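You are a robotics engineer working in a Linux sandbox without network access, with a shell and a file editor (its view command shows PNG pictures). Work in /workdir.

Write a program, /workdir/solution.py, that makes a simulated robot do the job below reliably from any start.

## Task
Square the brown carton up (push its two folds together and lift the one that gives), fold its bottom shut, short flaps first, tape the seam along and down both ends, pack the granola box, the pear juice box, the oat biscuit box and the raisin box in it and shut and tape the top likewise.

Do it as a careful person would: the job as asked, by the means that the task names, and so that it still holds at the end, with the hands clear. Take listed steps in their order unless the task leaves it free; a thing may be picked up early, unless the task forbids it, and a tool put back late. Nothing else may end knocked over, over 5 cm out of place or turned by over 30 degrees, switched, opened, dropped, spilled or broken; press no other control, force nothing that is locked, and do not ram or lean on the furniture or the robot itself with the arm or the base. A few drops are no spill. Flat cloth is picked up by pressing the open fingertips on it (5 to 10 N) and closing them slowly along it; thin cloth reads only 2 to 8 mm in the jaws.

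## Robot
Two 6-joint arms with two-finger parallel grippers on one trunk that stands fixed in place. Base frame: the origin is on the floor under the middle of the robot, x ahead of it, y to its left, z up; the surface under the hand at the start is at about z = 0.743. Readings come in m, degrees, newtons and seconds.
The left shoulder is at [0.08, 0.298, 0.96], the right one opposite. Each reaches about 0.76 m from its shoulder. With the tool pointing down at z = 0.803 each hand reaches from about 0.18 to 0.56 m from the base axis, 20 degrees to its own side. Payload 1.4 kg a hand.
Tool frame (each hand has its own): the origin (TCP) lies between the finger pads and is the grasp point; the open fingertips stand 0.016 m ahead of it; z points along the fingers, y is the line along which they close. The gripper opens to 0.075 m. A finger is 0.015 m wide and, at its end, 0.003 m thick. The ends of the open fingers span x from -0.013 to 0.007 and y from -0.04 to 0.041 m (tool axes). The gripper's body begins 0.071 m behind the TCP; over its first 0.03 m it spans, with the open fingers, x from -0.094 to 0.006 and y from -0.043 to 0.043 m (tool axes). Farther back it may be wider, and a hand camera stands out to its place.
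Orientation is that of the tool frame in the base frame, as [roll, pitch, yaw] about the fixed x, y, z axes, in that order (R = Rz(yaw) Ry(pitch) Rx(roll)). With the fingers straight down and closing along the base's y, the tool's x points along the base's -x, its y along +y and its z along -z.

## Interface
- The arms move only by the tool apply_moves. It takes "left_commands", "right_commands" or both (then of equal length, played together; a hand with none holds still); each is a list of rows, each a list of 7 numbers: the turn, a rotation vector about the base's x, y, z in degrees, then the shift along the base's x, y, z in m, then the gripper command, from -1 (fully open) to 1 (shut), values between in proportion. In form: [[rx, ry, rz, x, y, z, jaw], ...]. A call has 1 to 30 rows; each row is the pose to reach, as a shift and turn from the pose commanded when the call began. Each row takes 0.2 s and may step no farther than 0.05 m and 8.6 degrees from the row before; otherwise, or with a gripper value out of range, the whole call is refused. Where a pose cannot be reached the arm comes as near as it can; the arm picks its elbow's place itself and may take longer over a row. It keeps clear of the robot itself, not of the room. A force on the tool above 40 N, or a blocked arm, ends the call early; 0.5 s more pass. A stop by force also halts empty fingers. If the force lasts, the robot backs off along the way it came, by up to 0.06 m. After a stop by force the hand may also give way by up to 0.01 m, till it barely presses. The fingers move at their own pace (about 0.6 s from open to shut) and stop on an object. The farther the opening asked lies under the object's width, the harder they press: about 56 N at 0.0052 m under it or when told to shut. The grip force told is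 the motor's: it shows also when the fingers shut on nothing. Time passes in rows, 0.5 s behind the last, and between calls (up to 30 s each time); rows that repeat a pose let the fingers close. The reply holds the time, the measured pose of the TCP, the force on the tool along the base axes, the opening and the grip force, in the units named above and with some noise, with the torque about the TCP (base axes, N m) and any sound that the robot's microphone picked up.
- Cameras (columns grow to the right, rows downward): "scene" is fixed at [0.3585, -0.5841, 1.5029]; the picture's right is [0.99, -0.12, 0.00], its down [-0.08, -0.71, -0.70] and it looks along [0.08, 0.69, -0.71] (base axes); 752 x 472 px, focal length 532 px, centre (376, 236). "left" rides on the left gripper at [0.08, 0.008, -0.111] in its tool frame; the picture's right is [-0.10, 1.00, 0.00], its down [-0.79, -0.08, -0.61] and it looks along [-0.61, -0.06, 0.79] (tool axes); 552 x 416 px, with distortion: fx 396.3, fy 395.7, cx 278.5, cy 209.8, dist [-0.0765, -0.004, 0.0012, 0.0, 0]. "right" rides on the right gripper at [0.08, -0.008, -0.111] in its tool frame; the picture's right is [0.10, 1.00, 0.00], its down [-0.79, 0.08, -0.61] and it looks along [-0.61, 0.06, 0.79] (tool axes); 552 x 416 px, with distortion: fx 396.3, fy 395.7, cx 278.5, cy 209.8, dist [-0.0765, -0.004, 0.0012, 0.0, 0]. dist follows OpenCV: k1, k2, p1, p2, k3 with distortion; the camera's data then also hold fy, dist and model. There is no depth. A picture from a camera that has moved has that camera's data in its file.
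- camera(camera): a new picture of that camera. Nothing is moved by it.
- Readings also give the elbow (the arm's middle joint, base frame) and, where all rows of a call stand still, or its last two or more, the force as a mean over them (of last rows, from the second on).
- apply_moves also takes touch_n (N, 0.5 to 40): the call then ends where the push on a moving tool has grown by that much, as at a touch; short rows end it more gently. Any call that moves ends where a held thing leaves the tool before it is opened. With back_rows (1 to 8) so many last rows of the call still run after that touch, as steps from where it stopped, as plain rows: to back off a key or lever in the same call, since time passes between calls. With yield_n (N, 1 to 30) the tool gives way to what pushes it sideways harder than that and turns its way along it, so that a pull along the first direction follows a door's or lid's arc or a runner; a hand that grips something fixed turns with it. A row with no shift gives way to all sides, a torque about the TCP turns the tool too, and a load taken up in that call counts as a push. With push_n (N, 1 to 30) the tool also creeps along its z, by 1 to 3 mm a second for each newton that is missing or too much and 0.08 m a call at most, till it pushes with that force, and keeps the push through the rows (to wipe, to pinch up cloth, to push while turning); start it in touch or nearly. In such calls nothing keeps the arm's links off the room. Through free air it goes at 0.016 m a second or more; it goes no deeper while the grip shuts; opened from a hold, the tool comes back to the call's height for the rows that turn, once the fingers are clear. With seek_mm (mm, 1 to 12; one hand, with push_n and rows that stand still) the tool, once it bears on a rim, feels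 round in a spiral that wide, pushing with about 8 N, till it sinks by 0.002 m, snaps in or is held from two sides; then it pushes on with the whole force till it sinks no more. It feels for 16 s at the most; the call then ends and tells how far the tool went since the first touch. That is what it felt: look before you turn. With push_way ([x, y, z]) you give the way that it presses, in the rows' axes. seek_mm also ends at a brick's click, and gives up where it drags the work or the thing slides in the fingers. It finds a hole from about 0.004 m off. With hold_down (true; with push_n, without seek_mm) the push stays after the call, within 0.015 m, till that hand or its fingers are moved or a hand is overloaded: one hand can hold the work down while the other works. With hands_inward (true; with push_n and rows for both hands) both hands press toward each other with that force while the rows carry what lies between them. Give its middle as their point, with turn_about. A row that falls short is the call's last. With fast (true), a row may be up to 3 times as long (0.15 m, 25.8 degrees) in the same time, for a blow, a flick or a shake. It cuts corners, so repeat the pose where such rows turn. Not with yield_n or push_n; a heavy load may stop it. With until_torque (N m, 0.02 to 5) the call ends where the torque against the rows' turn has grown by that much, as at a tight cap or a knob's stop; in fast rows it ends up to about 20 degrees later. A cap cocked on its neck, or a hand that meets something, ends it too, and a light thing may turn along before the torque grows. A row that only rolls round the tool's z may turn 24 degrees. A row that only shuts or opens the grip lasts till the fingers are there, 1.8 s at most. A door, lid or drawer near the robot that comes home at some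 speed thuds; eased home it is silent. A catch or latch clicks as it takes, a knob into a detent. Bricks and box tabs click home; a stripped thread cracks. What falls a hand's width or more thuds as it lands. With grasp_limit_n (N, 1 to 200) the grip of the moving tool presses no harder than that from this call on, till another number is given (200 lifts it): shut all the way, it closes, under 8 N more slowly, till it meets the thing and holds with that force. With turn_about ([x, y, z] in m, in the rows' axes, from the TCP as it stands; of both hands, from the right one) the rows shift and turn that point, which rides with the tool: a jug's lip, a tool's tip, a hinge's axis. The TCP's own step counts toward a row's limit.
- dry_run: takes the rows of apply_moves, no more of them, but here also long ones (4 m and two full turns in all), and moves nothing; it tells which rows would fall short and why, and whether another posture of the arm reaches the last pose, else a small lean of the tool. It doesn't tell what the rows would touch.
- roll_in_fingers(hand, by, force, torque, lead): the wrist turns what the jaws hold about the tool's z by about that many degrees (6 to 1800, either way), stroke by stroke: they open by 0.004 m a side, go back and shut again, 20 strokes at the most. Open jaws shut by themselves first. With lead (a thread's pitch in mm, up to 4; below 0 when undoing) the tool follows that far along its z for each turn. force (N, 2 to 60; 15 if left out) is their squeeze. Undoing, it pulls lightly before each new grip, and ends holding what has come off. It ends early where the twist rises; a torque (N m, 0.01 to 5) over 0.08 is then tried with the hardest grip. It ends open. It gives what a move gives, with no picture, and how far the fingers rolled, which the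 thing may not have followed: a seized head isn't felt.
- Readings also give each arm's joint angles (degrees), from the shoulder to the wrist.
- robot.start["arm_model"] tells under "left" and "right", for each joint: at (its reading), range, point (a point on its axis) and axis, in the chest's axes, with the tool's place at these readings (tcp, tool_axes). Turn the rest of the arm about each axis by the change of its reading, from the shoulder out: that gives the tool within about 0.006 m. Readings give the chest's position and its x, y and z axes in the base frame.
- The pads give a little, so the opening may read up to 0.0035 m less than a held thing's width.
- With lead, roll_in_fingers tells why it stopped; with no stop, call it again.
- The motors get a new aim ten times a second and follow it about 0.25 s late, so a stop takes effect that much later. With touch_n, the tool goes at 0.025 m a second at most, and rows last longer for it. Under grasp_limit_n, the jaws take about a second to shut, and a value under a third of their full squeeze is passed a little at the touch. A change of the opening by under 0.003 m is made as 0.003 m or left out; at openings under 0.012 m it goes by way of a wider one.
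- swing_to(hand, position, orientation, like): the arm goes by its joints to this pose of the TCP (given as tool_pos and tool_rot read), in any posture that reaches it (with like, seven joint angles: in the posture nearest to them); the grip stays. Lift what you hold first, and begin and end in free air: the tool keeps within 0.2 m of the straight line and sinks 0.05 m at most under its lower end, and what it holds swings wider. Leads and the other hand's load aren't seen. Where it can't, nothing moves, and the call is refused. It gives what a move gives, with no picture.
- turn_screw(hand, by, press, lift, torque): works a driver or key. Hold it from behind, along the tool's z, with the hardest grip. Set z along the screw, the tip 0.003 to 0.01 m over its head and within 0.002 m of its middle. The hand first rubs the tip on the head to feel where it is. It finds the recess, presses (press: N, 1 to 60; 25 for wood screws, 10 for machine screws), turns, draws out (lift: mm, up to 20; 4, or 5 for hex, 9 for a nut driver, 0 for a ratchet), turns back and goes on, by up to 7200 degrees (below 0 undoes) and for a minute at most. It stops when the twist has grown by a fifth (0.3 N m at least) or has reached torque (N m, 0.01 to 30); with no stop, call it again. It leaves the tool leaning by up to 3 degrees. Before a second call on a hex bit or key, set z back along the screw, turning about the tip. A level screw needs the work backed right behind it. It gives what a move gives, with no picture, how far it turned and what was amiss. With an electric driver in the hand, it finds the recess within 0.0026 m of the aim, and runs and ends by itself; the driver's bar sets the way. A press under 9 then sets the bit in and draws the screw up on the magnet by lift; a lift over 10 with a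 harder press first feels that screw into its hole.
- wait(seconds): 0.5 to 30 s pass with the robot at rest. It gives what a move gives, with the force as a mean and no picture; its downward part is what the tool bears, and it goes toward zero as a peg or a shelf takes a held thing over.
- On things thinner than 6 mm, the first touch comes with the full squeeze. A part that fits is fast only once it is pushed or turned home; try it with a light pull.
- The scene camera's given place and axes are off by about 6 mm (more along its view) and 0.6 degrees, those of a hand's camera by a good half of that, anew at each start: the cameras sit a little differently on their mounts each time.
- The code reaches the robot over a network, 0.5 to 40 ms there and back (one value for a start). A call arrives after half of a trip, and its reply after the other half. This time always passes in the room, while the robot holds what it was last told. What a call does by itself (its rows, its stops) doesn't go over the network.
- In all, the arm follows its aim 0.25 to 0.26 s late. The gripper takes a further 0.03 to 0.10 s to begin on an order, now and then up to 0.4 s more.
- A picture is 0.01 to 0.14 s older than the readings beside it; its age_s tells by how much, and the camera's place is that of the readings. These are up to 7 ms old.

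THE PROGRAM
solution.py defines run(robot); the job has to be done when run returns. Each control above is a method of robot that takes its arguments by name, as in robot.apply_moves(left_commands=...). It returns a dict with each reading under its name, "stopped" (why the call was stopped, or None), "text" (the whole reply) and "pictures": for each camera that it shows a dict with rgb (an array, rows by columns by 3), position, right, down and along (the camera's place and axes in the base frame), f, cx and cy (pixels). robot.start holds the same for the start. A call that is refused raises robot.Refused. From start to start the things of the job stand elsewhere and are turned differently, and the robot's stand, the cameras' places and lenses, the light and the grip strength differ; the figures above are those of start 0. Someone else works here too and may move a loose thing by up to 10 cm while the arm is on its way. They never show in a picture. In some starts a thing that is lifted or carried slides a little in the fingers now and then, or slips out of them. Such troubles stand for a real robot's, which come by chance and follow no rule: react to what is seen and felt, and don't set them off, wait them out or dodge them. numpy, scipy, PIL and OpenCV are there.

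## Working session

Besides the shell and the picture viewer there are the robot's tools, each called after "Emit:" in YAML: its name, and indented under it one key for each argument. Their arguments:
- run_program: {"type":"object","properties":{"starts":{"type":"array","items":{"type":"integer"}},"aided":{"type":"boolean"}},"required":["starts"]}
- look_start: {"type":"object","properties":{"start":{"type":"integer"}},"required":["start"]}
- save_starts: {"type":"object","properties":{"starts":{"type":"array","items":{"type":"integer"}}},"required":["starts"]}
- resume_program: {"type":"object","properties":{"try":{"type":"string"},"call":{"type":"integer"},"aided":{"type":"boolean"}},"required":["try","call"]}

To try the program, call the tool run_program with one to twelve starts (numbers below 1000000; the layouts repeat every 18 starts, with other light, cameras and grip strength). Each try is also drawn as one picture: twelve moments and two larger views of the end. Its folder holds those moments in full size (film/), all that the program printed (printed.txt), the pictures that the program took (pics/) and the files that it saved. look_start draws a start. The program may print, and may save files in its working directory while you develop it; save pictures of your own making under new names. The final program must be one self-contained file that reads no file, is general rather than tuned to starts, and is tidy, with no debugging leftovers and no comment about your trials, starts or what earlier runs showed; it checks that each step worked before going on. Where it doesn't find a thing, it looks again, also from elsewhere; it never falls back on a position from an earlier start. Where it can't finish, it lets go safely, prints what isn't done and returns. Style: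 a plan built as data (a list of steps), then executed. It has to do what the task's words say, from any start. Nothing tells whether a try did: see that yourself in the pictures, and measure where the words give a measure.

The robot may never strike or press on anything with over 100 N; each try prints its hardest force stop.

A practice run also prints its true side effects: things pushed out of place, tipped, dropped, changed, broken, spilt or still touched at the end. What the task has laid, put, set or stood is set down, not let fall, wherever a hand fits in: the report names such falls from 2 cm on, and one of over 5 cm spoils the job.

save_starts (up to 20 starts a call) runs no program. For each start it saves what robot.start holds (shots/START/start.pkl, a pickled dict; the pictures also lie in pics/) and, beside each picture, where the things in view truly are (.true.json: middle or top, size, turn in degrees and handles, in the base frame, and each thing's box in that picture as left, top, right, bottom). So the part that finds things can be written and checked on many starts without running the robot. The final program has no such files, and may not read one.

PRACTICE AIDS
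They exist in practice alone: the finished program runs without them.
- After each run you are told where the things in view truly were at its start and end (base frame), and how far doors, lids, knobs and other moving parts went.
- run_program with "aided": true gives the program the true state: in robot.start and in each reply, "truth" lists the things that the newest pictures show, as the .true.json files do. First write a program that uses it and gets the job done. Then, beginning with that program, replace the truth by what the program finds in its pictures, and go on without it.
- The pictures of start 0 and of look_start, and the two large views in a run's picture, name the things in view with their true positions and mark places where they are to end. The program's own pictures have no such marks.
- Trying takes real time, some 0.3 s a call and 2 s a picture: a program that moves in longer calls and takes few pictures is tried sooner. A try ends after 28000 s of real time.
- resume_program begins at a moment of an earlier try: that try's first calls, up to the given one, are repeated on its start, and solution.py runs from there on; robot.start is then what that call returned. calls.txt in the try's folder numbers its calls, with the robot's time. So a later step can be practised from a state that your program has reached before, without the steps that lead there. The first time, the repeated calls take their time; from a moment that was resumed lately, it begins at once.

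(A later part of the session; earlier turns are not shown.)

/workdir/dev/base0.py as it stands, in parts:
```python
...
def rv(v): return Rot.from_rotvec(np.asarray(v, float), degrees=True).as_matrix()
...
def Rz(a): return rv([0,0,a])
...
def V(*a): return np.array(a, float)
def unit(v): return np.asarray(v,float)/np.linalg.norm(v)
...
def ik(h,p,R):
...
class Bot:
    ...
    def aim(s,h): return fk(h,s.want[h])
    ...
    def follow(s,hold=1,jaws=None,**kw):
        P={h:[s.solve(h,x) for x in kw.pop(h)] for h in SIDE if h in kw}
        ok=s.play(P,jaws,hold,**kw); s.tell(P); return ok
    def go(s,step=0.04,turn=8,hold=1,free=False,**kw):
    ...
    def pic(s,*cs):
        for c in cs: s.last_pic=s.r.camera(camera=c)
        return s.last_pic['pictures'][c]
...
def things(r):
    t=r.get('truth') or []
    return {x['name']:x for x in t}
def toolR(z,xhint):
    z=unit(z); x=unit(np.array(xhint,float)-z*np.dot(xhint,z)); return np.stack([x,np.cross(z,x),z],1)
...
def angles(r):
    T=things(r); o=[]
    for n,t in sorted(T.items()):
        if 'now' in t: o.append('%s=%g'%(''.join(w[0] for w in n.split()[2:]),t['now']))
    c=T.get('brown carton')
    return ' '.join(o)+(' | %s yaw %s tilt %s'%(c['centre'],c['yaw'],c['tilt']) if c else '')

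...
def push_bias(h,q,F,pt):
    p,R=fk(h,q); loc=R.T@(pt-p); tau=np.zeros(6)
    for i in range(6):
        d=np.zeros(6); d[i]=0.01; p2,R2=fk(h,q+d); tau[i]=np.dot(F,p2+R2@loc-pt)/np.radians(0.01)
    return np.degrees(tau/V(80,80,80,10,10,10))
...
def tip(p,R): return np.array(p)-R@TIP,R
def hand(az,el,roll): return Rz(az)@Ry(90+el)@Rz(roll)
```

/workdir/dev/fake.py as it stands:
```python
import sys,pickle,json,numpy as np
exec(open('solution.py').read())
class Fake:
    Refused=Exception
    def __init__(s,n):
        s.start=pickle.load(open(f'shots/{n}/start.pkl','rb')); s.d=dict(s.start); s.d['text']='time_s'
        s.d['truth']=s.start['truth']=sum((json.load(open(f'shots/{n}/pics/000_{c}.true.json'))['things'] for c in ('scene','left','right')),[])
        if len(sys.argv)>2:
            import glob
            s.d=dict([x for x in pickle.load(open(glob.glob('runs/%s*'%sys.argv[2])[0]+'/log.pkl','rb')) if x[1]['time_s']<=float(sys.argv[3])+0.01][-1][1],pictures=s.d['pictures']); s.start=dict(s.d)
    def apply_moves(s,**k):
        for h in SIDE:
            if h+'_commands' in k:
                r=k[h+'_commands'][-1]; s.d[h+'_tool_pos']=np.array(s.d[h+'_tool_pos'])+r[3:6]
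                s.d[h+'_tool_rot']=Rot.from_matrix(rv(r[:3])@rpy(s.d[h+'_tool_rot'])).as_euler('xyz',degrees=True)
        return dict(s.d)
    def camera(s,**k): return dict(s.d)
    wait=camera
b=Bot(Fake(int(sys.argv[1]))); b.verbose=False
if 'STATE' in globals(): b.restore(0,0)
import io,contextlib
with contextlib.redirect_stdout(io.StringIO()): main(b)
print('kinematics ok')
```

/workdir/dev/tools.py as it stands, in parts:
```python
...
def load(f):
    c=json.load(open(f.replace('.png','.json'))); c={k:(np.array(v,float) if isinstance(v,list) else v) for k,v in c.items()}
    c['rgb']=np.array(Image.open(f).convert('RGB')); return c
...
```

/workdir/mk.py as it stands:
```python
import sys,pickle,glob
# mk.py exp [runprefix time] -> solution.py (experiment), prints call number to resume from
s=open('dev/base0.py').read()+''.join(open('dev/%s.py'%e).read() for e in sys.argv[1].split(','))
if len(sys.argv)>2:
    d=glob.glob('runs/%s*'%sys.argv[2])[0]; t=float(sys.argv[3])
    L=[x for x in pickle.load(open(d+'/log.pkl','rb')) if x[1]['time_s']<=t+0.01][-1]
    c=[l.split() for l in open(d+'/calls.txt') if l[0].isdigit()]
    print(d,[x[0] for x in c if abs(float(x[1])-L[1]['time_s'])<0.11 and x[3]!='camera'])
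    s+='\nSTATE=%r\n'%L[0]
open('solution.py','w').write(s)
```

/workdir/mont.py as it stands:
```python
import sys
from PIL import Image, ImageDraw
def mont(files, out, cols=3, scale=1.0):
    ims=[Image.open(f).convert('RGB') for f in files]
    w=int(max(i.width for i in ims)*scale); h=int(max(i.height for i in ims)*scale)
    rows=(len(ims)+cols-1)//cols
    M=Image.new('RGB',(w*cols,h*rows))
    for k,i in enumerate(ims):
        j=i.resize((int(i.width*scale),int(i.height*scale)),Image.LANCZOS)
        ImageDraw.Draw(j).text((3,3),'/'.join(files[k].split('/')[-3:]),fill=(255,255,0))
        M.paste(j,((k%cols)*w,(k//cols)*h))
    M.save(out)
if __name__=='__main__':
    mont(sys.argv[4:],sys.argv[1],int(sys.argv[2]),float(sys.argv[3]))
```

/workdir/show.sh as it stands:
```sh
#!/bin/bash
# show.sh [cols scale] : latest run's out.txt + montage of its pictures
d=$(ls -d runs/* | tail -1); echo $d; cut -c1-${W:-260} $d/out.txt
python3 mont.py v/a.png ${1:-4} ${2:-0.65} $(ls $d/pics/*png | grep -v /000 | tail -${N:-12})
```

View /workdir/start0/pics/000_scene.png

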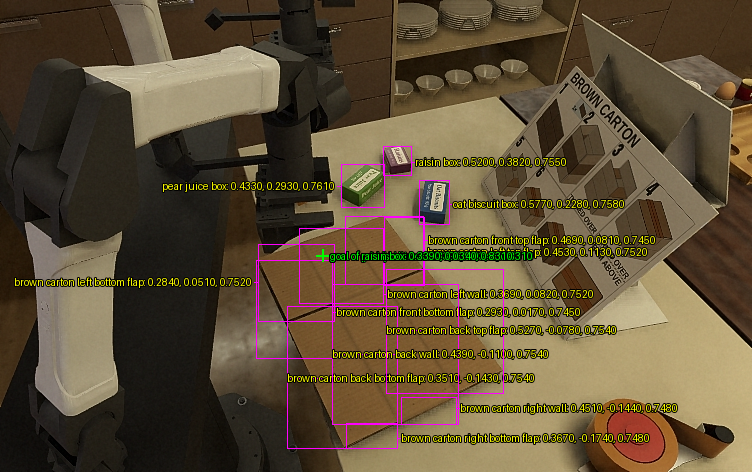

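```bash
cd /workdir && ls runs/011_start14 runs/011_start14/film; cat runs/011_start14/out.txt | cut -c1-250; cat runs/010_start14/out.txt | cut -c1-250;  cat runs/011_start14/printed.txt; python3 -c "
import json
print(json.dumps(json.load(open('shots/14/pics/000_scene.true.json')))[:5000])"
```

```text
runs/011_start14:
calls.txt
film
film.png
log.pkl
out.txt
pics
printed.txt
solution.py

runs/011_start14/film:
00_9s.png
01_14s.png
02_20s.png
03_23s.png
04_25s.png
05_27s.png
06_30s.png
07_32s.png
08_34s.png
09_38s.png
10_45s.png
11_48s.png
  t=23.2 l [ 0.436 -0.007  0.748] err [ 7. -3.  7.] lag [-3.2  0.4  0.3 -1.4  6.1 -1.3] F [-1.1 11.2  3.5] op 0.0
  t=23.2 r [ 0.322 -0.418  0.767] err [-5.  1.  1.] lag [ 2.1  0.6  2.1  3.5 -7.4  2.8] F [-1.2 -9.6  0.7] op 0.0
8 bbf=-0 btf=0 bw=170 fbf=0.1 lbf=-0 ltf=0 lw=10 rbf=-0 rtf=-0.1 rw=10 | [0.406, -0.127, 0.733] yaw -105.0 tilt 0
  t=24.9 l [ 0.436 -0.006  0.747] err [ 7. -3.  6.] lag [-2.3  0.5  0.5 -0.8  4.2 -0.9] F [-1.8  9.5  3.6] op 0.0
  t=24.9 r [ 0.325 -0.419  0.78 ] err [-2. -4. -5.] lag [ 1.4 -0.1  1.5  3.9 -6.4  1.9] F [-1.2 -7.  -2.1] op 0.0
15 bbf=-0 btf=0 bw=170 fbf=0.1 lbf=-0 ltf=0 lw=10 rbf=-0 rtf=-0.1 rw=10 | [0.407, -0.127, 0.736] yaw -105.0 tilt 2
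  t=26.7 l [ 0.437 -0.005  0.747] err [ 7. -1.  6.] lag [-1.2  0.6  0.7  0.1  1.6 -0.2] F [-1.8  6.5  6. ] op 0.0
  t=26.7 r [ 0.327 -0.413  0.813] err [ -4. -14. -10.] lag [ 1.5  0.2  0.1  3.6 -5.7  1.7] F [ 0.  -8.5 -2. ] op 0.0
30 bbf=-0 btf=0 bw=170 fbf=0.1 lbf=-0 ltf=0 lw=10 rbf=-0 rtf=-0.1 rw=10 | [0.407, -0.127, 0.746] yaw -105.0 tilt 6
  t=28.5 l [0.444 0.001 0.747] err [14.  5.  6.] lag [-1.5  0.6  1.1  0.3  1.1  0.1] F [-1.   6.7  4.9] op 0.0
  t=28.5 r [ 0.341 -0.378  0.855] err [  1. -15.  -7.] lag [ 1.2  0.8 -0.1  3.2 -4.4  1.2] F [-0.5 -7.   0.8] op 0.0
50 bbf=-0 btf=0 bw=142.9 fbf=0.1 lbf=-0 ltf=0 lw=37.1 rbf=-0 rtf=-0.1 rw=37.1 | [0.413, -0.121, 0.738] yaw -105.0 tilt 2
  t=30.2 l [0.444 0.001 0.747] err [14.  4.  6.] lag [-1.4  0.6  1.1  0.4  0.8  0.6] F [-1.2  5.4  5.5] op 0.0
  t=30.2 r [ 0.348 -0.316  0.88 ] err [-4. -2. -6.] lag [ 0.7 -0.2 -0.6  0.5 -1.4  1.1] F [ 1.6 -4.6 -0.3] op 0.0
70 bbf=-0 btf=0 bw=142.9 fbf=0.1 lbf=-0 ltf=0 lw=37.1 rbf=-0 rtf=-0.1 rw=37.1 | [0.41, -0.119, 0.761] yaw -107.0 tilt 14
  t=32.0 l [0.444 0.    0.747] err [14.  4.  6.] lag [-1.4  0.6  1.1  0.4  0.8  0.6] F [-2.2  5.2  5.7] op 0.0
  t=32.0 r [ 0.36  -0.259  0.892] err [-6. -1. -2.] lag [ 0.6  0.5 -0.6 -0.9 -0.8  0.5] F [ 1.4 -4.  -1. ] op 0.0
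90 bbf=-0 btf=0 bw=152.6 fbf=0.1 ftf=0 lbf=-0 ltf=0 lw=27.4 rbf=-0 rtf=-0.1 rw=27.4 | [0.41, -0.11, 0.787] yaw -108.0 tilt 27
  t=33.8 l [0.444 0.    0.747] err [14.  4.  6.] lag [-1.3  0.6  1.   0.5  0.9  0.6] F [-1.5  6.2  5.1] op 0.0
  t=33.8 r [ 0.374 -0.201  0.877] err [-5.  1. -6.] lag [ 0.4 -1.  -0.3 -0.7  0.1  0.3] F [-0.6 -2.2  1.8] op 0.0
110 bbf=-0 btf=0 bw=165.2 fbf=0.1 lbf=-0 ltf=0 lw=14.8 rbf=-0 rtf=-0.1 rw=14.8 | [0.417, -0.101, 0.804] yaw -106.0 tilt 36
  t=37.8 r [ 0.344 -0.348  0.882] err [ 1. -0. -1.] lag [-0.1 -0.   0.2  0.5 -1.  -0.2] F [-1.4  3.3  0.5] op 0.0
bbf=-0 btf=0 bw=161.4 fbf=0.1 ftf=0 lbf=-0 ltf=0 lw=18.6 rbf=-0 rtf=-0.1 rw=18.6 | [0.413, -0.12, 0.77] yaw -105.0 tilt 18
bbf=-0 btf=0 bw=161 fbf=0.1 ftf=0 lbf=-0 ltf=0 lw=19 rbf=-0 rtf=-0.1 rw=19 | [0.413, -0.12, 0.769] yaw -105.0 tilt 18
bbf=0 btf=0 bw=160.5 fbf=0.1 ftf=0 lbf=-0 ltf=0 lw=19.5 rbf=-0 rtf=-0.1 rw=19.5 | [0.413, -0.12, 0.769] yaw -105.0 tilt 18
bbf=0 btf=0 bw=160.2 fbf=0.1 ftf=0 lbf=-0 ltf=0 lw=19.8 rbf=-0 rtf=-0.1 rw=19.8 | [0.413, -0.121, 0.769] yaw -105.0 tilt 18
  t=11.7 l [ 0.435 -0.004  0.747] err [ 5. -0.  6.] lag [-2.5  1.1  0.1 -0.4  3.6 -0.7] F [1.3 8.  4.5] op 0.0
  t=11.7 r [ 0.322 -0.42   0.763] err [-5. -1. -3.] lag [ 1.6  0.6  0.7  4.1 -6.3  1.5] F [ 0.1 -7.5 -2.8] op 0.0
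7 bbf=0 btf=0 bw=178 fbf=0 lbf=0 ltf=0 lw=2 rbf=-0 rtf=-0 rw=2 | [0.406, -0.126, 0.738] yaw -105.0 tilt 3
  t=13.0 l [ 0.435 -0.005  0.747] err [ 5. -1.  6.] lag [-3.3  1.   0.1 -1.1  5.6 -1.1] F [ 0.6 11.   3.7] op 0.0
  t=13.0 r [ 0.322 -0.419  0.762] err [-5. -0. -3.] lag [ 2.2  0.7  1.3  5.6 -8.3  2.6] F [-2.7 -7.5 -1.6] op 0.0
10 bbf=0 btf=0 bw=178 fbf=0 lbf=0 ltf=0 lw=2 rbf=-0 rtf=-0 rw=2 | [0.406, -0.126, 0.738] yaw -105.0 tilt 3
  t=14.4 l [ 0.434 -0.006  0.748] err [ 4. -2.  7.] lag [-4.2  0.9 -0.1 -1.7  7.5 -1.6] F [ 0.8 13.2  4.8] op 0.0
  t=14.4 r [ 0.321 -0.418  0.763] err [-5.  1. -2.] lag [  2.7   1.1   1.7   7.2 -10.3   3. ] F [ -2.5 -10.1  -2.4] op 0.0
13 bbf=0 btf=0 bw=178 fbf=0 lbf=0 ltf=0 lw=2 rbf=-0 rtf=-0 rw=2 | [0.406, -0.126, 0.738] yaw -105.0 tilt 3
  t=15.7 l [ 0.434 -0.006  0.748] err [ 4. -3.  7.] lag [-5.   0.8 -0.2 -2.3  9.5 -2. ] F [ 0.4 16.9  5.3] op 0.0
  t=15.7 r [ 0.322 -0.418  0.763] err [-5.  1. -2.] lag [  3.3   1.2   2.2   8.9 -12.3   3.5] F [ -3.2 -14.4  -1.6] op 0.0
16 bbf=0 btf=0 bw=178 fbf=0 lbf=0 ltf=0 lw=2 rbf=-0 rtf=-0 rw=2 | [0.406, -0.126, 0.738] yaw -105.0 tilt 3
  t=17.1 l [ 0.434 -0.007  0.748] err [ 4. -4.  8.] lag [-5.9  0.7 -0.3 -3.1 11.4 -2.6] F [ 1.5 19.5  4. ] op 0.0
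  t=17.1 r [ 0.321 -0.417  0.764] err [-6.  2. -1.] lag [  4.    1.5   2.8  10.4 -14.3   4. ] F [ -4.5 -17.   -2.1] op 0.0
19 bbf=0 btf=0 bw=178 fbf=0 lbf=0 ltf=0 lw=2 rbf=-0 rtf=-0 rw=2 | [0.406, -0.126, 0.738] yaw -105.0 tilt 3
  t=18.4 l [ 0.435 -0.009  0.749] err [ 5. -5.  8.] lag [-6.7  0.4 -0.2 -3.4 13.4 -3.3] F [-0.2 22.   4.7] op 0.0
  t=18.4 r [ 0.319 -0.414  0.764] err [-8.  4. -2.] lag [  4.6   1.7   2.9  12.  -16.4   4.8] F [ -4.4 -19.4  -2.1] op 0.0
22 bbf=0 btf=0 bw=178 fbf=0 lbf=0 ltf=0 lw=2 rbf=-0 rtf=-0 rw=2 | [0.406, -0.126, 0.738] yaw -105.0 tilt 3
  t=19.7 l [ 0.435 -0.01   0.749] err [ 5. -6.  8.] lag [-7.6  0.3 -0.2 -4.1 15.3 -3.8] F [ 4.1 23.4  4.2] op 0.0
  t=19.7 r [ 0.319 -0.414  0.765] err [-8.  5. -1.] lag [  5.1   1.9   3.6  13.2 -18.4   5.3] F [ -6.  -21.2  -1.4] op 0.0
25 bbf=0 btf=0 bw=178 fbf=0 lbf=0 ltf=0 lw=2 rbf=-0 rtf=-0 rw=2 | [0.406, -0.126, 0.739] yaw -105.0 tilt 3
  t=21.1 l [ 0.434 -0.011  0.75 ] err [ 4. -7.  9.] lag [-8.4  0.2 -0.5 -4.4 17.3 -4.1] F [ 4.6 27.1  3.6] op 0.0
  t=21.1 r [ 0.319 -0.411  0.766] err [-8.  8.  1.] lag [  5.6   2.1   4.1  14.5 -19.9   5.7] F [ -6.8 -25.8   1. ] op 0.0
28 bbf=-0 btf=0 bw=170.2 fbf=0.1 lbf=-0 ltf=0 lw=9.8 rbf=-0 rtf=-0.1 rw=9.8 | [0.405, -0.126, 0.733] yaw -105.0 tilt 0
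{"time_s": 0.0, "things": [{"name": "brown carton", "centre": [0.406, -0.132, 0.732], "size": [0.24, 0.101, 0.004], "yaw": -104.0, "tilt": 0, "foot_top_z": [0.731, 0.734]}, {"name": "granola box", "centre": [0.365, 0.134, 0.749], "size": [0.095, 0.055, 0.036], "yaw": 25.0, "tilt": 0, "foot_top_z": [0.731, 0.767], "box": [259, 183, 313, 228]}, {"name": "brown carton inside", "top": [0.362, -0.121, 0.819], "size": [0.228, 0.158], "yaw": -104.0}, {"name": "pear juice box", "centre": [0.308, 0.313, 0.749], "size": [0.09, 0.05, 0.036], "yaw": 147.0, "tilt": 0, "foot_top_z": [0.731, 0.767], "box": [210, 154, 252, 183]}, {"name": "oat biscuit box", "centre": [0.606, 0.206, 0.746], "size": [0.1, 0.052, 0.03], "yaw": 83.0, "tilt": 0, "foot_top_z": [0.731, 0.761], "box": [362, 144, 398, 181]}, {"name": "raisin box", "centre": [0.521, 0.278, 0.743], "size": [0.07, 0.048, 0.024], "yaw": 93.0, "tilt": 0, "foot_top_z": [0.731, 0.755], "box": [316, 143, 348, 171]}, {"name": "brown carton left bottom flap", "centre": [0.327, -0.076, 0.739], "handles": [[0.287, -0.094, 0.74]], "moves": "turns", "axis": [-0.25, -0.97, 0.03], "pivot": [0.369, -0.087, 0.739], "now": 0.0, "shut_open": [90.0, 0.0], "box": [278, 247, 337, 316]}, {"name": "brown carton front bottom flap", "centre": [0.315, -0.109, 0.732], "handles": [[0.291, -0.063, 0.732]], "moves": "turns", "axis": [0.25, 0.97, 0.0], "pivot": [0.357, -0.12, 0.732], "now": 0.0, "shut_open": [90.0, 0.0], "box": [276, 254, 334, 318]}, {"name": "brown carton left wall", "centre": [0.414, -0.098, 0.739], "moves": "turns", "axis": [-0.97, 0.25, 0.0], "pivot": [0.393, -0.181, 0.741], "now": 2.0, "shut_open": [90.0, 0.0], "box": [324, 239, 394, 308]}, {"name": "brown carton back bottom flap", "centre": [0.272, -0.274, 0.742], "handles": [[0.229, -0.303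, 0.742]], "moves": "turns", "axis": [-0.25, -0.97, 0.0], "pivot": [0.314, -0.284, 0.742], "now": 0.0, "shut_open": [90.0, 0.0], "box": [282, 310, 360, 451]}, {"name": "brown carton right bottom flap", "centre": [0.267, -0.309, 0.735], "handles": [[0.241, -0.273, 0.734]], "moves": "turns", "axis": [0.25, 0.97, -0.03], "pivot": [0.309, -0.319, 0.735], "now": -0.0, "shut_open": [90.0, 0.0], "box": [298, 440, 360, 453]}, {"name": "brown carton back wall", "centre": [0.363, -0.297, 0.742], "moves": "turns", "axis": [-0.97, 0.25, 0.0], "pivot": [0.333, -0.413, 0.74], "now": 178.0, "shut_open": [90.0, 0.0], "box": [334, 300, 437, 442]}, {"name": "brown carton left top flap", "centre": [0.502, -0.121, 0.739], "handles": [[0.535, -0.129, 0.739]], "moves": "turns", "axis": [0.25, 0.97, -0.03], "pivot": [0.46, -0.11, 0.739], "now": 0.0, "shut_open": [90.0, 0.0], "box": [374, 235, 443, 300]}, {"name": "brown carton front top flap", "centre": [0.497, -0.156, 0.732], "handles": [[0.53, -0.164, 0.732]], "moves": "turns", "axis": [-0.25, -0.97, 0.0], "pivot": [0.455, -0.145, 0.732], "now": 0.0, "shut_open": [90.0, 0.0], "box": [397, 236, 444, 301]}, {"name": "brown carton right wall", "centre": [0.355, -0.331, 0.735], "moves": "turns", "axis": [-0.97, 0.25, 0.0], "pivot": [0.376, -0.249, 0.734], "now": 2.0, "shut_open": [90.0, 0.0], "box": [363, 429, 434, 443]}, {"name": "brown carton back top flap", "centre": [0.454, -0.32, 0.742], "handles": [[0.488, -0.329, 0.742]], "moves": "turns", "axis": [0.25, 0.97, 0.0], "pivot": [0.412, -0.31, 0.742], "now": 0.0, "shut_open": [90.0, 0.0], "box": [397, 294, 497, 426]}]}
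```

```bash
cd /workdir && cat > dev/e6.py <<'EOF'
U=V(0,0,1)
PAD=V(0.006,0,0.012)
def pad(p,R): return np.array(p)-R@PAD,R
def main(b):
    t=things(b.last)['brown carton']; c=V(*t['centre'][:2],t['foot_top_z'][0]); yaw=t['yaw']; X=Rz(yaw)@V(1,0,0); Z=Rz(yaw+90)@V(1,0,0)
    A=c-X*0.122; C=c+X*0.292
    RL=hand(yaw+25,42,-70)
    def RR(t): return rv(Z*-t)@toolR(-U,-X)
    b.go(left=(*tip(A-X*0.03+U*0.08,RL),1),right=(*pad(C+X*0.03+U*0.08,RR(-8)),1),free=True)
    b.go(left=tip(A-X*0.03+U*0.0,RL),right=pad(C+X*0.03-U*0.003,RR(-8)),step=0.02,hold=2)
    b.go(left=tip(A,RL),right=pad(C-U*0.001,RR(-8)),step=0.01,hold=2)
    b.pic('right','scene')
    def press(F,th):
        Cp=c+X*(0.122+0.17*math.cos(math.radians(th)))+U*0.17*math.sin(math.radians(th)); d=unit(A-Cp)
        P=pad(Cp-U*0.004,RR(-8+th*0.35))
        b.bias['left']=push_bias('left',b.want['left'],-X*(d@X)*F-U*1,A)
        b.bias['right']=push_bias('right',ik('right',*P)[0],d*F,Cp)
        b.follow(left=[b.aim('left')],right=[P],hold=2); b.pic('scene'); print(F,th,angles(b.last_pic))
    for F,th in ((5,2),(10,2),(10,8),(15,8),(20,8),(24,8),(27,8),(30,8),(26,12),(20,16),(15,22),(11,30),(8,40),(7,50),(6,60),(5,70),(5,80),(5,90)): press(F,th)
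    b.bias['right']*=0; b.bias['left']*=0
    b.go(right=(b.aim('right')[0]+X*0.10+U*0.02,),left=(None,),step=0.01); b.pic('scene'); print(angles(b.last_pic))
    for i in range(2): b.last=b.r.wait(seconds=2); print(angles(b.last))
EOF
python3 mk.py e6 && python3 dev/fake.py 14; python3 -c "
exec(open('dev/base0.py').read())
X=Rz(-90)@V(1,0,0);Z=V(1,0,0);U=V(0,0,1)
print(rv(Z*-20)@toolR(-U,-X))"
```

```text
[[-0.      1.      0.    ]
 [ 0.9397  0.     -0.342 ]
 [-0.342  -0.     -0.9397]]Traceback (most recent call last):
  File "/workdir/dev/fake.py", line 22, in <module>
    with contextlib.redirect_stdout(io.StringIO()): main(b)
                                                    ~~~~^^^
  File "<string>", line 190, in main
  File "<string>", line 189, in press
  File "<string>", line 113, in follow
  File "<string>", line 110, in solve
RuntimeError: out of reach right [ 0.3763 -0.2511  0.9104] [ 13.  18. 100.  74.  21. 119.] -1
```

```bash
cd /workdir && sed -i 's/return rv(Z\*-t)@toolR(-U,-X)/return rv(Z*-t)@Rz(15)@toolR(-U,-X)/' dev/e6.py && python3 mk.py e6 && python3 dev/fake.py 14
```

```text
kinematics ok
```

Emit:
run_program:
  starts: [14]
  aided: true

```text
start 14: the program ran to its end; ended at 37 s after 45 calls; force stops 0; side effects: bp carton is still touched; picture: runs/012_start14/film.png
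truly, at the start (base frame, m): brown carton middle [0.406, -0.132, 0.732], turned -104.0 degrees; granola box middle [0.365, 0.134, 0.749], turned 25.0 degrees; brown carton inside top [0.362, -0.121, 0.819], turned -104.0 degrees; pear juice box middle [0.308, 0.313, 0.749], turned 147.0 degrees; oat biscuit box middle [0.606, 0.206, 0.746], turned 83.0 degrees; raisin box middle [0.521, 0.278, 0.743], turned 93.0 degrees; brown carton left bottom flap middle [0.327, -0.076, 0.739], turned to 0.0 degrees (shut 90.0, open 0.0); brown carton front bottom flap middle [0.315, -0.109, 0.732], turned to 0.0 degrees (shut 90.0, open 0.0); brown carton left wall middle [0.414, -0.098, 0.739], turned to 2.0 degrees (shut 90.0, open 0.0); brown carton back bottom flap middle [0.272, -0.274, 0.742], turned to 0.0 degrees (shut 90.0, open 0.0); brown carton right bottom flap middle [0.267, -0.309, 0.735], turned to -0.0 degrees (shut 90.0, open 0.0); brown carton back wall middle [0.363, -0.297, 0.742], turned to 178.0 degrees (shut 90.0, open 0.0); brown carton left top flap middle [0.502, -0.121, 0.739], turned to 0.0 degrees (shut 90.0, open 0.0); brown carton front top flap middle [0.497, -0.156, 0.732], turned to 0.0 degrees (shut 90.0, open 0.0); brown carton right wall middle [0.355, -0.331, 0.735], turned to 2.0 degrees (shut 90.0, open 0.0); brown carton back top flap middle [0.454, -0.32, 0.742], turned to 0.0 degrees (shut 90.0, open 0.0)
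truly, at the end (base frame, m): granola box middle [0.365, 0.134, 0.749], turned 25.0 degrees; brown carton inside top [0.361, -0.115, 0.819], turned -106.0 degrees; pear juice box middle [0.308, 0.313, 0.749], turned 147.0 degrees; oat biscuit box middle [0.606, 0.206, 0.746], turned 83.0 degrees; raisin box middle [0.521, 0.278, 0.743], turned 93.0 degrees; brown carton left wall middle [0.416, -0.083, 0.777], turned to 28.4 degrees (shut 90.0, open 0.0); brown carton left bottom flap middle [0.329, -0.058, 0.777], turned to 0.0 degrees (shut 90.0, open 0.0); brown carton back wall middle [0.363, -0.271, 0.817], turned to 151.6 degrees (shut 90.0, open 0.0); brown carton right wall middle [0.351, -0.316, 0.773], turned to 28.4 degrees (shut 90.0, open 0.0); brown carton back top flap middle [0.454, -0.296, 0.817], turned to -0.0 degrees (shut 90.0, open 0.0); brown carton back bottom flap middle [0.273, -0.246, 0.817], turned to -0.0 degrees (shut 90.0, open 0.0); brown carton right top flap middle [0.438, -0.34, 0.773], turned to -0.0 degrees (shut 90.0, open 0.0); brown carton right bottom flap middle [0.264, -0.291, 0.773], turned to -0.0 degrees (shut 90.0, open 0.0); red tape gun middle [0.546, -0.501, 0.76], turned -19.0 degrees; leaflet middle [0.734, -0.142, 0.863], turned -84.0 degrees
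truly, parts that move: brown carton left bottom flap turns from 90 (shut) to 0 (open) degrees: 0 at the start, 0 to 0 on the way, 0 at the end; brown carton front bottom flap turns from 90 (shut) to 0 (open) degrees: 0 at the start, 0 to 0.2 on the way, 0.2 at the end; brown carton left wall turns from 90 (shut) to 0 (open) degrees: 2 at the start, 2 to 39.3 on the way, 28.4 at the end; brown carton back bottom flap turns from 90 (shut) to 0 (open) degrees: 0 at the start, 0 to 0 on the way, -0 at the end; brown carton right bottom flap turns from 90 (shut) to 0 (open) degrees: -0 at the start, -0 to -0 on the way, -0 at the end; brown carton back wall turns from 90 (shut) to 0 (open) degrees: 178 at the start, 83.5 to 178 on the way, 151.6 at the end; brown carton left top flap turns from 90 (shut) to 0 (open) degrees: 0 at the start, 0 to 0 on the way, 0 at the end; brown carton front top flap turns from 90 (shut) to 0 (open) degrees: 0 at the start, 0 to 0 on the way, 0 at the end
```

```bash
cd /workdir && N=12 W=170 ./show.sh 4 0.5 | grep -v ' l \['
```

```text
runs/012_start14
  t=3.9 r [ 0.325 -0.454  0.819] err [-3. -2. -3.] lag [ 0.4 -0.6 -0.   0.1 -0.4  0.2] F [ 0.4 -0.3  2.5] op 0.0
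  t=5.8 r [ 0.325 -0.454  0.747] err [-2. -2.  8.] lag [ 0.6  1.4  0.  -1.6  0.1  0.2] F [-0.7 -2.  11.4] op 0.0
  t=7.5 r [ 0.338 -0.429  0.748] err [ 3. -6.  7.] lag [ 0.2  1.7 -0.2  0.2 -0.8  0.2] F [-0.5 -0.4  2.3] op 0.0
  t=8.7 r [ 0.336 -0.419  0.748] err [1. 4. 4.] lag [ 0.8  1.2  0.2  2.  -3.8  0.4] F [-0.8 -4.7  1.4] op 0.0
5 2 bbf=0 btf=0 bw=178 fbf=0 lbf=0 lw=2 rbf=-0 rw=2
  t=9.9 r [ 0.336 -0.418  0.748] err [1. 5. 4.] lag [ 1.7  1.4  0.7  4.3 -8.2  0.5] F [ -1.  -12.2   1.9] op 0.0
10 2 bbf=0 btf=0 bw=178 fbf=0 lbf=0 lw=2 rbf=-0 rw=2
  t=11.0 r [ 0.334 -0.416  0.761] err [-2.  5. -1.] lag [ 2.2  0.6  0.3  4.8 -7.9  0.4] F [ -0.8 -12.4  -2.4] op 0.0
10 8 bbf=0 btf=0 bw=178 fbf=0 lbf=0 lw=2 rbf=-0 rw=2
  t=12.2 r [ 0.333 -0.414  0.761] err [-3.  7. -1.] lag [  3.    0.9   0.6   6.9 -12.3   0.6] F [ -1.7 -16.1  -2.5] op 0.0
15 8 bbf=0 btf=0 bw=178 fbf=0 lbf=0 lw=2 rbf=-0 rw=2
  t=13.4 r [ 0.332 -0.413  0.761] err [-3.  8. -1.] lag [  4.    1.1   1.2   9.  -16.6   0.9] F [ -3.  -19.8  -2.1] op 0.0
20 8 bbf=0 btf=0 bw=178 fbf=0 lbf=0 lw=2 rbf=-0 rw=2
  t=14.5 r [ 0.333 -0.412  0.761] err [-3.  9. -1.] lag [  4.8   1.5   1.5  10.7 -20.    1. ] F [ -4.5 -24.3  -1.9] op 0.0
24 8 bbf=0 btf=0 bw=178 fbf=0 lbf=0 lw=2 rbf=-0 rw=2
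  t=15.7 r [ 0.331 -0.41   0.762] err [-5. 11. -0.] lag [  5.4   1.6   1.8  11.5 -22.6   1.2] F [ -5.2 -24.8  -0.8] op 0.0
27 8 bbf=-0 btf=-0 bw=173.8 fbf=0.2 lbf=-0 lw=6.2 rbf=-0 rw=6.2
  t=16.9 r [ 0.329 -0.408  0.761] err [-6. 13. -1.] lag [  5.9   1.8   1.8  12.9 -25.2   1.3] F [ -6.3 -28.8  -1.4] op 0.0
30 8 bbf=-0 btf=-0 bw=173.8 fbf=0.2 lbf=-0 lw=6.2 rbf=-0 rw=6.2
  t=18.0 r [ 0.333 -0.408  0.776] err [-3. 10.  2.] lag [  5.7   1.7   2.   10.1 -20.6   1.6] F [ -6.6 -25.8   0.6] op 0.0
26 12 bbf=-0 btf=-0 bw=168.9 fbf=0.2 lbf=-0 lw=11.1 rbf=-0 rtf=-0 rw=11.1
  t=19.2 r [ 0.335 -0.407  0.788] err [-2.  8.  2.] lag [  4.7   1.6   1.2   7.3 -15.2   1.4] F [ -3.7 -20.7   0.7] op 0.0
20 16 bbf=-0 btf=-0 bw=164.8 fbf=0.2 lbf=-0 lw=15.2 rbf=-0 rtf=-0 rw=15.2
  t=20.3 r [ 0.337 -0.403  0.804] err [-1.  6.  2.] lag [  3.5   1.4   0.6   5.  -11.3   1.2] F [ -3.3 -15.5   1.4] op 0.0
15 22 bbf=-0 btf=-0 bw=159.3 fbf=0.2 lbf=0 lw=20.7 rbf=-0 rtf=-0 rw=20.7
  t=21.5 r [ 0.347 -0.394  0.829] err [6. 4. 5.] lag [ 2.4  0.8  1.6  2.4 -7.8  0.8] F [ -2.5 -10.1   0.6] op 0.0
11 30 bbf=-0 btf=-0 bw=150.3 lbf=0 lw=29.7 rbf=-0 rtf=-0 rw=29.7
  t=22.7 r [ 0.352 -0.379  0.853] err [7. 3. 4.] lag [ 1.8  0.9  1.   1.4 -5.5  0.6] F [-2.1 -7.2  1.1] op 0.0
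8 40 bbf=-0 btf=-0 bw=140.7 lbf=0 rbf=-0 rtf=-0 rw=39.3
  t=23.8 r [ 0.358 -0.358  0.874] err [7. 2. 4.] lag [ 1.5  0.7  1.1  0.3 -4.9  0.7] F [-1.4 -5.9  0.6] op 0.0
7 50 bbf=-0 btf=-0 bw=131 fbf=0.2 lbf=0 rbf=-0 rtf=-0 rw=49
  t=25.0 r [ 0.363 -0.336  0.892] err [7. 0. 4.] lag [ 1.8  0.6  1.1 -0.6 -4.   0.9] F [ 0.  -4.8  0.6] op 0.0
6 60 bbf=-0 btf=-0 bw=121.6 fbf=0.2 lbf=0 rbf=-0 rtf=-0 rw=58.3 | [0.407, -0.126, 0.733] yaw -104.0 tilt 0
  t=26.1 r [ 0.369 -0.309  0.904] err [5. 0. 4.] lag [ 1.2  1.1  0.4 -0.8 -3.8  0.6] F [-4.2 -3.9  1.6] op 0.0
5 70 bbf=-0 btf=-0 bw=111.5 fbf=0.2 ftf=0 rbf=-0 rtf=-0 rw=68.5 | [0.407, -0.126, 0.733] yaw -104.0 tilt 0
  t=27.3 r [ 0.378 -0.271  0.912] err [8. 9. 5.] lag [ 0.4  1.1  0.6 -1.3 -2.5  0.2] F [-3.9 -2.9  2.9] op 0.0
5 80 bbf=-0 btf=-0 bw=97.4 fbf=0.2 ftf=0 rbf=-0 rtf=-0 rw=82.6 | [0.407, -0.127, 0.734] yaw -104.0 tilt 1
  t=28.5 r [ 0.385 -0.235  0.908] err [ 8. 17. -3.] lag [-0.2  0.8 -0.4 -0.3 -1.2 -0.2] F [-4.6 -2.  -0.6] op 0.0
5 90 bbf=-0 btf=-0 bw=83.5 fbf=0.2 ftf=0 rbf=-0 rtf=-0 rw=96.5 | [0.407, -0.128, 0.734] yaw -104.0 tilt 1
  t=31.4 r [ 0.351 -0.347  0.928] err [-2.  1. -3.] lag [-0.1  0.1 -0.8  0.3  0.1 -0.2] F [4.1 1.8 1.3] op 0.0
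bbf=-0 btf=-0 bw=151.6 lbf=0 lw=28.4 rbf=-0 rtf=-0 rw=28.4
bbf=-0 btf=-0 bw=151.6 lbf=0 lw=28.4 rbf=-0 rtf=-0 rw=28.4
bbf=-0 btf=-0 bw=151.6 lbf=0 lw=28.4 rbf=-0 rtf=-0 rw=28.4
```

View /workdir/v/a.png

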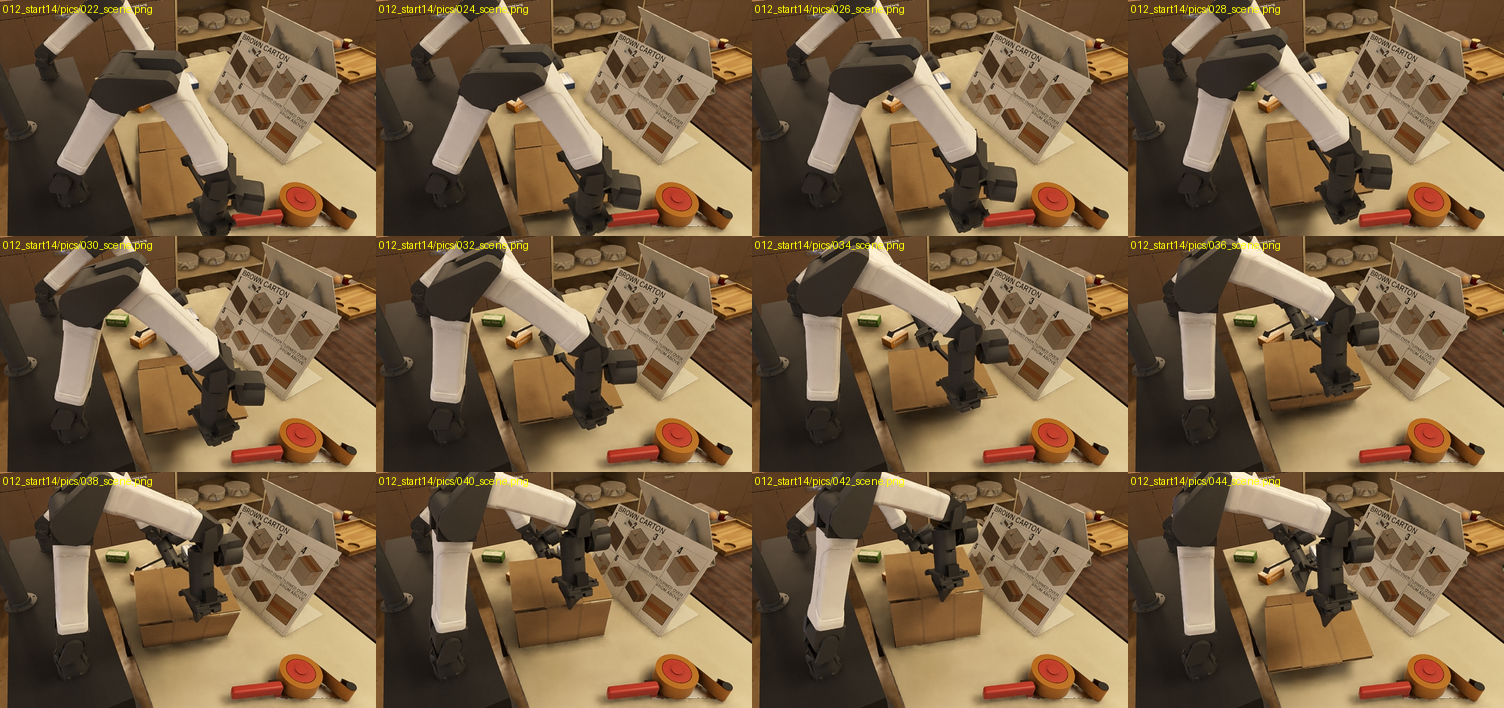

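```bash
cd /workdir && cat > dev/e7.py <<'EOF'
def main(b):
    c=V(0.407,-0.127,0.731); yaw=-104; X=Rz(yaw)@V(1,0,0); Z=Rz(yaw+90)@V(1,0,0)
    A=c-X*0.122
    def RR(t): return rv(Z*-t)@Rz(15+max(0,t-23)*2)@toolR(-U,-X)
    def press(F,th,down=0,left=None):
        Cp=c+X*(0.122+0.17*math.cos(math.radians(th)))+U*0.17*math.sin(math.radians(th)); d=unit(A-Cp)
        P=pad(Cp-U*0.004,RR(min(30,-8+th*0.35)))
        b.bias['right']=push_bias('right',ik('right',*P)[0],d*F-U*down,Cp)
        b.follow(left=[left or b.aim('left')],right=[P],hold=2); b.pic('scene'); print(F,th,angles(b.last_pic))
    press(3,98,3)
    b.bias['left']*=0
    b.go(left=(b.aim('left')[0]-X*0.03,)); b.pic('scene'); print(angles(b.last_pic))
    b.go(left=(b.aim('left')[0]-X*0.10+U*0.12,)); 
    for th in (105,115,125,135): press(2,th,2)
    for th in (125,115,105,95): press(0,th,0)
    b.go(right=(b.aim('right')[0]+X*0.10+U*0.03,),step=0.01); b.pic('scene'); print(angles(b.last_pic))
    for i in range(2): b.last=b.r.wait(seconds=2); print(angles(b.last))
EOF
python3 mk.py e6,e7 012 28.5 && python3 dev/fake.py 14 012 28.5
```

```text
runs/012_start14 ['40']Traceback (most recent call last):
  File "/workdir/dev/fake.py", line 22, in <module>
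    with contextlib.redirect_stdout(io.StringIO()): main(b)
                                                    ~~~~^^^
  File "<string>", line 207, in main
  File "<string>", line 202, in press
  File "<string>", line 113, in follow
  File "<string>", line 110, in solve
RuntimeError: out of reach right [ 0.398  -0.175   0.8941] [ 24.  38.  75.  87.  23. 103.] 1
```

```bash
cd /workdir && sed -i 's/def RR(t): return rv(Z\*-t)@Rz(15+max(0,t-23)\*2)@toolR(-U,-X)/def RR(t): return rv(Z*-20)@Rz(15+max(0,t-23)*2)@toolR(-U,-X)/' dev/e7.py && python3 mk.py e6,e7 012 28.5 && python3 dev/fake.py 14 012 28.5
```

```text
runs/012_start14 ['40']
kinematics ok
```

Emit:
resume_program:
  try: "runs/012_start14"
  call: 40
  aided: true

```text
start 14: the program ran to its end; ended at 50 s after 25 calls; force stops 0; side effects: none; picture: runs/013_start14/film.png
truly, at the start (base frame, m): brown carton middle [0.406, -0.132, 0.732], turned -104.0 degrees; granola box middle [0.365, 0.134, 0.749], turned 25.0 degrees; brown carton inside top [0.362, -0.121, 0.819], turned -104.0 degrees; pear juice box middle [0.308, 0.313, 0.749], turned 147.0 degrees; oat biscuit box middle [0.606, 0.206, 0.746], turned 83.0 degrees; raisin box middle [0.521, 0.278, 0.743], turned 93.0 degrees; brown carton left bottom flap middle [0.327, -0.076, 0.739], turned to 0.0 degrees (shut 90.0, open 0.0); brown carton front bottom flap middle [0.315, -0.109, 0.732], turned to 0.0 degrees (shut 90.0, open 0.0); brown carton left wall middle [0.414, -0.098, 0.739], turned to 2.0 degrees (shut 90.0, open 0.0); brown carton back bottom flap middle [0.272, -0.274, 0.742], turned to 0.0 degrees (shut 90.0, open 0.0); brown carton right bottom flap middle [0.267, -0.309, 0.735], turned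 to -0.0 degrees (shut 90.0, open 0.0); brown carton back wall middle [0.363, -0.297, 0.742], turned to 178.0 degrees (shut 90.0, open 0.0); brown carton left top flap middle [0.502, -0.121, 0.739], turned to 0.0 degrees (shut 90.0, open 0.0); brown carton front top flap middle [0.497, -0.156, 0.732], turned to 0.0 degrees (shut 90.0, open 0.0); brown carton right wall middle [0.355, -0.331, 0.735], turned to 2.0 degrees (shut 90.0, open 0.0); brown carton back top flap middle [0.454, -0.32, 0.742], turned to 0.0 degrees (shut 90.0, open 0.0)
truly, at the end (base frame, m): brown carton middle [0.419, -0.077, 0.732], turned -103.0 degrees; granola box middle [0.365, 0.134, 0.749], turned 25.0 degrees; pear juice box middle [0.308, 0.313, 0.749], turned 147.0 degrees; oat biscuit box middle [0.606, 0.206, 0.746], turned 83.0 degrees; raisin box middle [0.521, 0.278, 0.743], turned 93.0 degrees; brown carton right wall middle [0.382, -0.238, 0.807], turned to 59.2 degrees (shut 90.0, open 0.0); brown carton back wall middle [0.399, -0.162, 0.882], turned to 120.8 degrees (shut 90.0, open 0.0); brown carton right bottom flap middle [0.295, -0.218, 0.806], turned to -0.0 degrees (shut 90.0, open 0.0); brown carton right top flap middle [0.47, -0.258, 0.806], turned to -0.0 degrees (shut 90.0, open 0.0); brown carton back bottom flap middle [0.308, -0.141, 0.882], turned to -0.0 degrees (shut 90.0, open 0.0); brown carton back top flap middle [0.491, -0.182, 0.882], turned to -0.0 degrees (shut 90.0, open 0.0); brown carton front bottom flap middle [0.327, -0.056, 0.733], turned to 0.2 degrees (shut 90.0, open 0.0); brown carton front top flap middle [0.51, -0.098, 0.732], turned to 0.0 degrees (shut 90.0, open 0.0); red tape gun middle [0.546, -0.501, 0.76], turned -19.0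 degrees; leaflet middle [0.734, -0.142, 0.863], turned -84.0 degrees
truly, parts that move: brown carton left bottom flap turns from 90 (shut) to 0 (open) degrees: 0 at the start, 0 to 0 on the way, -0 at the end; brown carton front bottom flap turns from 90 (shut) to 0 (open) degrees: 0 at the start, 0 to 0.2 on the way, 0.2 at the end; brown carton left wall turns from 90 (shut) to 0 (open) degrees: 2 at the start, 2 to 123.9 on the way, 59.2 at the end; brown carton back bottom flap turns from 90 (shut) to 0 (open) degrees: 0 at the start, 0 to 0 on the way, -0 at the end; brown carton right bottom flap turns from 90 (shut) to 0 (open) degrees: -0 at the start, -0 to -0 on the way, -0 at the end; brown carton back wall turns from 90 (shut) to 0 (open) degrees: 178 at the start, 56.1 to 178 on the way, 120.8 at the end; brown carton left top flap turns from 90 (shut) to 0 (open) degrees: 0 at the start, 0 to 0 on the way, -0 at the end; brown carton front top flap turns from 90 (shut) to 0 (open) degrees: 0 at the start, 0 to 0 on the way, 0 at the end
```

```bash
cd /workdir && N=8 W=170 ./show.sh 4 0.5 | grep -v ' l \['
```

```text
runs/013_start14
  t=29.6 r [ 0.389 -0.216  0.904] err [ 4.  8. -5.] lag [-0.1  0.8 -0.2 -0.6 -1.3 -0.6] F [-3.2 -3.3  0.5] op 0.0
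3 98 btf=-0 bw=77.2 fbf=0.2 ftf=0 lbf=0 ltf=-0 lw=102.8 rbf=-0 rtf=-0 rw=102.8 | [0.407, -0.128, 0.734] yaw -104.0 tilt 1
bbf=-0 btf=-0 bw=79.4 fbf=0.2 lbf=0 ltf=-0 lw=100.6 rbf=-0 rtf=-0 rw=100.6 | [0.407, -0.122, 0.732] yaw -104.0 tilt 0
  t=33.5 r [ 0.393 -0.197  0.899] err [ 2.  7. -5.] lag [-0.1  0.5 -0.4 -0.2 -0.3 -0.4] F [-4.2 -3.2 -0.2] op 0.0
2 105 bbf=-0 btf=-0 bw=75.6 fbf=0.2 lbf=0 ltf=-0 lw=104.4 rbf=-0 rtf=-0 rw=104.4 | [0.409, -0.114, 0.732] yaw -104.0 tilt 0
  t=34.6 r [ 0.399 -0.172  0.891] err [ 2.  5. -3.] lag [ 0.1  0.7 -0.1 -0.8 -0.5 -0. ] F [-4.2 -3.4  0. ] op 0.0
2 115 bbf=-0 btf=-0 bw=67.9 ftf=0 lbf=0 ltf=-0 lw=112.1 rbf=-0 rtf=-0 rw=112.1 | [0.41, -0.11, 0.732] yaw -104.0 tilt 0
  t=35.8 r [ 0.402 -0.151  0.873] err [-1.  1. -7.] lag [ 0.4  0.7 -1.1 -0.6 -0.4  0.7] F [-5.5 -3.4  0.9] op 0.0
2 125 bbf=-0 btf=-0 bw=62.4 ftf=0 lbf=0 ltf=-0 lw=117.6 rbf=-0 rtf=-0 rw=117.6 | [0.412, -0.096, 0.732] yaw -103.0 tilt 0
  t=37.0 r [ 0.411 -0.13   0.854] err [ 2.  0. -6.] lag [ 0.5  0.3 -0.3 -0.9 -0.8  0.8] F [-6.5 -4.7  0.6] op 0.0
2 135 bbf=-0 btf=-0 bw=56.1 ftf=0 lbf=-0 ltf=-0 lw=123.9 rbf=-0 rtf=-0 rw=123.9 | [0.417, -0.082, 0.732] yaw -103.0 tilt 0
  t=38.3 r [ 0.404 -0.156  0.875] err [ 0. -3. -4.] lag [ 0.4 -0.5 -0.3  0.3 -0.1  0. ] F [3.7 1.5 0.6] op 0.0
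0 125 bbf=-0 btf=-0 bw=69.3 ftf=0 lbf=-0 ltf=-0 lw=110.7 rbf=-0 rtf=-0 rw=110.7 | [0.418, -0.077, 0.732] yaw -103.0 tilt 0
  t=39.5 r [ 0.395 -0.18   0.891] err [-3. -3. -3.] lag [ 0.2 -0.2 -0.5 -0.2 -0.1 -0.1] F [3.6 1.7 0. ] op 0.0
0 115 bbf=-0 btf=-0 bw=79.9 fbf=0.2 lbf=-0 ltf=-0 lw=100.1 rbf=-0 rtf=-0 rw=100.1 | [0.418, -0.077, 0.732] yaw -103.0 tilt 0
  t=40.7 r [ 0.39  -0.207  0.902] err [-1. -3. -2.] lag [ 0.4 -0.6  0.2 -0.4 -0.   0.1] F [4.7 1.9 1.6] op 0.0
0 105 bbf=-0 btf=-0 bw=90.9 ftf=0 lbf=-0 ltf=-0 lw=89.1 rbf=-0 rtf=-0 rw=89.1 | [0.419, -0.077, 0.732] yaw -103.0 tilt 0
  t=41.8 r [ 0.381 -0.233  0.908] err [-2. -0. -1.] lag [ 0.  -0.6  0.4 -0.8  0.   0. ] F [4.4 0.8 1.2] op 0.0
0 95 bbf=-0 btf=-0 bw=101.8 ftf=0 lbf=-0 ltf=-0 lw=78.2 rbf=-0 rtf=-0 rw=78.2 | [0.419, -0.077, 0.732] yaw -103.0 tilt 0
  t=44.8 r [ 0.358 -0.33   0.937] err [-1. -0. -2.] lag [ 0.  -0.3 -0.2  0.1  0.1 -0. ] F [3.9 0.8 1. ] op 0.0
bbf=-0 btf=-0 bw=120.8 fbf=0.2 lbf=-0 ltf=-0 lw=59.2 rbf=-0 rtf=-0 rw=59.2 | [0.419, -0.077, 0.732] yaw -103.0 tilt 0
bbf=-0 btf=-0 bw=120.8 fbf=0.2 lbf=-0 ltf=-0 lw=59.2 rbf=-0 rtf=-0 rw=59.2 | [0.419, -0.077, 0.732] yaw -103.0 tilt 0
bbf=-0 btf=-0 bw=120.8 fbf=0.2 lbf=-0 ltf=-0 lw=59.2 rbf=-0 rtf=-0 rw=59.2 | [0.419, -0.077, 0.732] yaw -103.0 tilt 0
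```

```bash
cd /workdir
cat > dev/e7.py <<'EOF'
def main(b):
    c=V(0.409,-0.114,0.731); yaw=-104; X=Rz(yaw)@V(1,0,0); Z=Rz(yaw+90)@V(1,0,0)
    A=c-X*0.122
    def press(F,th,down=0,left=None):
        Cp=c+X*(0.122+0.17*math.cos(math.radians(th)))+U*0.17*math.sin(math.radians(th)); d=unit(A-Cp)
        P=pad(Cp-U*0.004,rv(Z*-20)@Rz(29)@toolR(-U,-X))
        b.bias['right']=push_bias('right',ik('right',*P)[0],d*F-U*down,Cp)
        b.follow(left=[left or b.aim('left')],right=[P],hold=2); b.pic('scene'); print(F,th,angles(b.last_pic))
    for th in (105,112,120,130,140,150): press(0,th,7)
    for th in (135,120,105,90): press(0,th,0)
    b.go(right=(b.aim('right')[0]+X*0.06+U*0.03,),step=0.01); b.pic('scene'); print(angles(b.last_pic))
    b.last=b.r.wait(seconds=2); print(angles(b.last))
EOF
python3 mk.py e6,e7 013 33.5 && python3 dev/fake.py 14 013 33.5
```

```text
runs/013_start14 ['46']
kinematics ok
```

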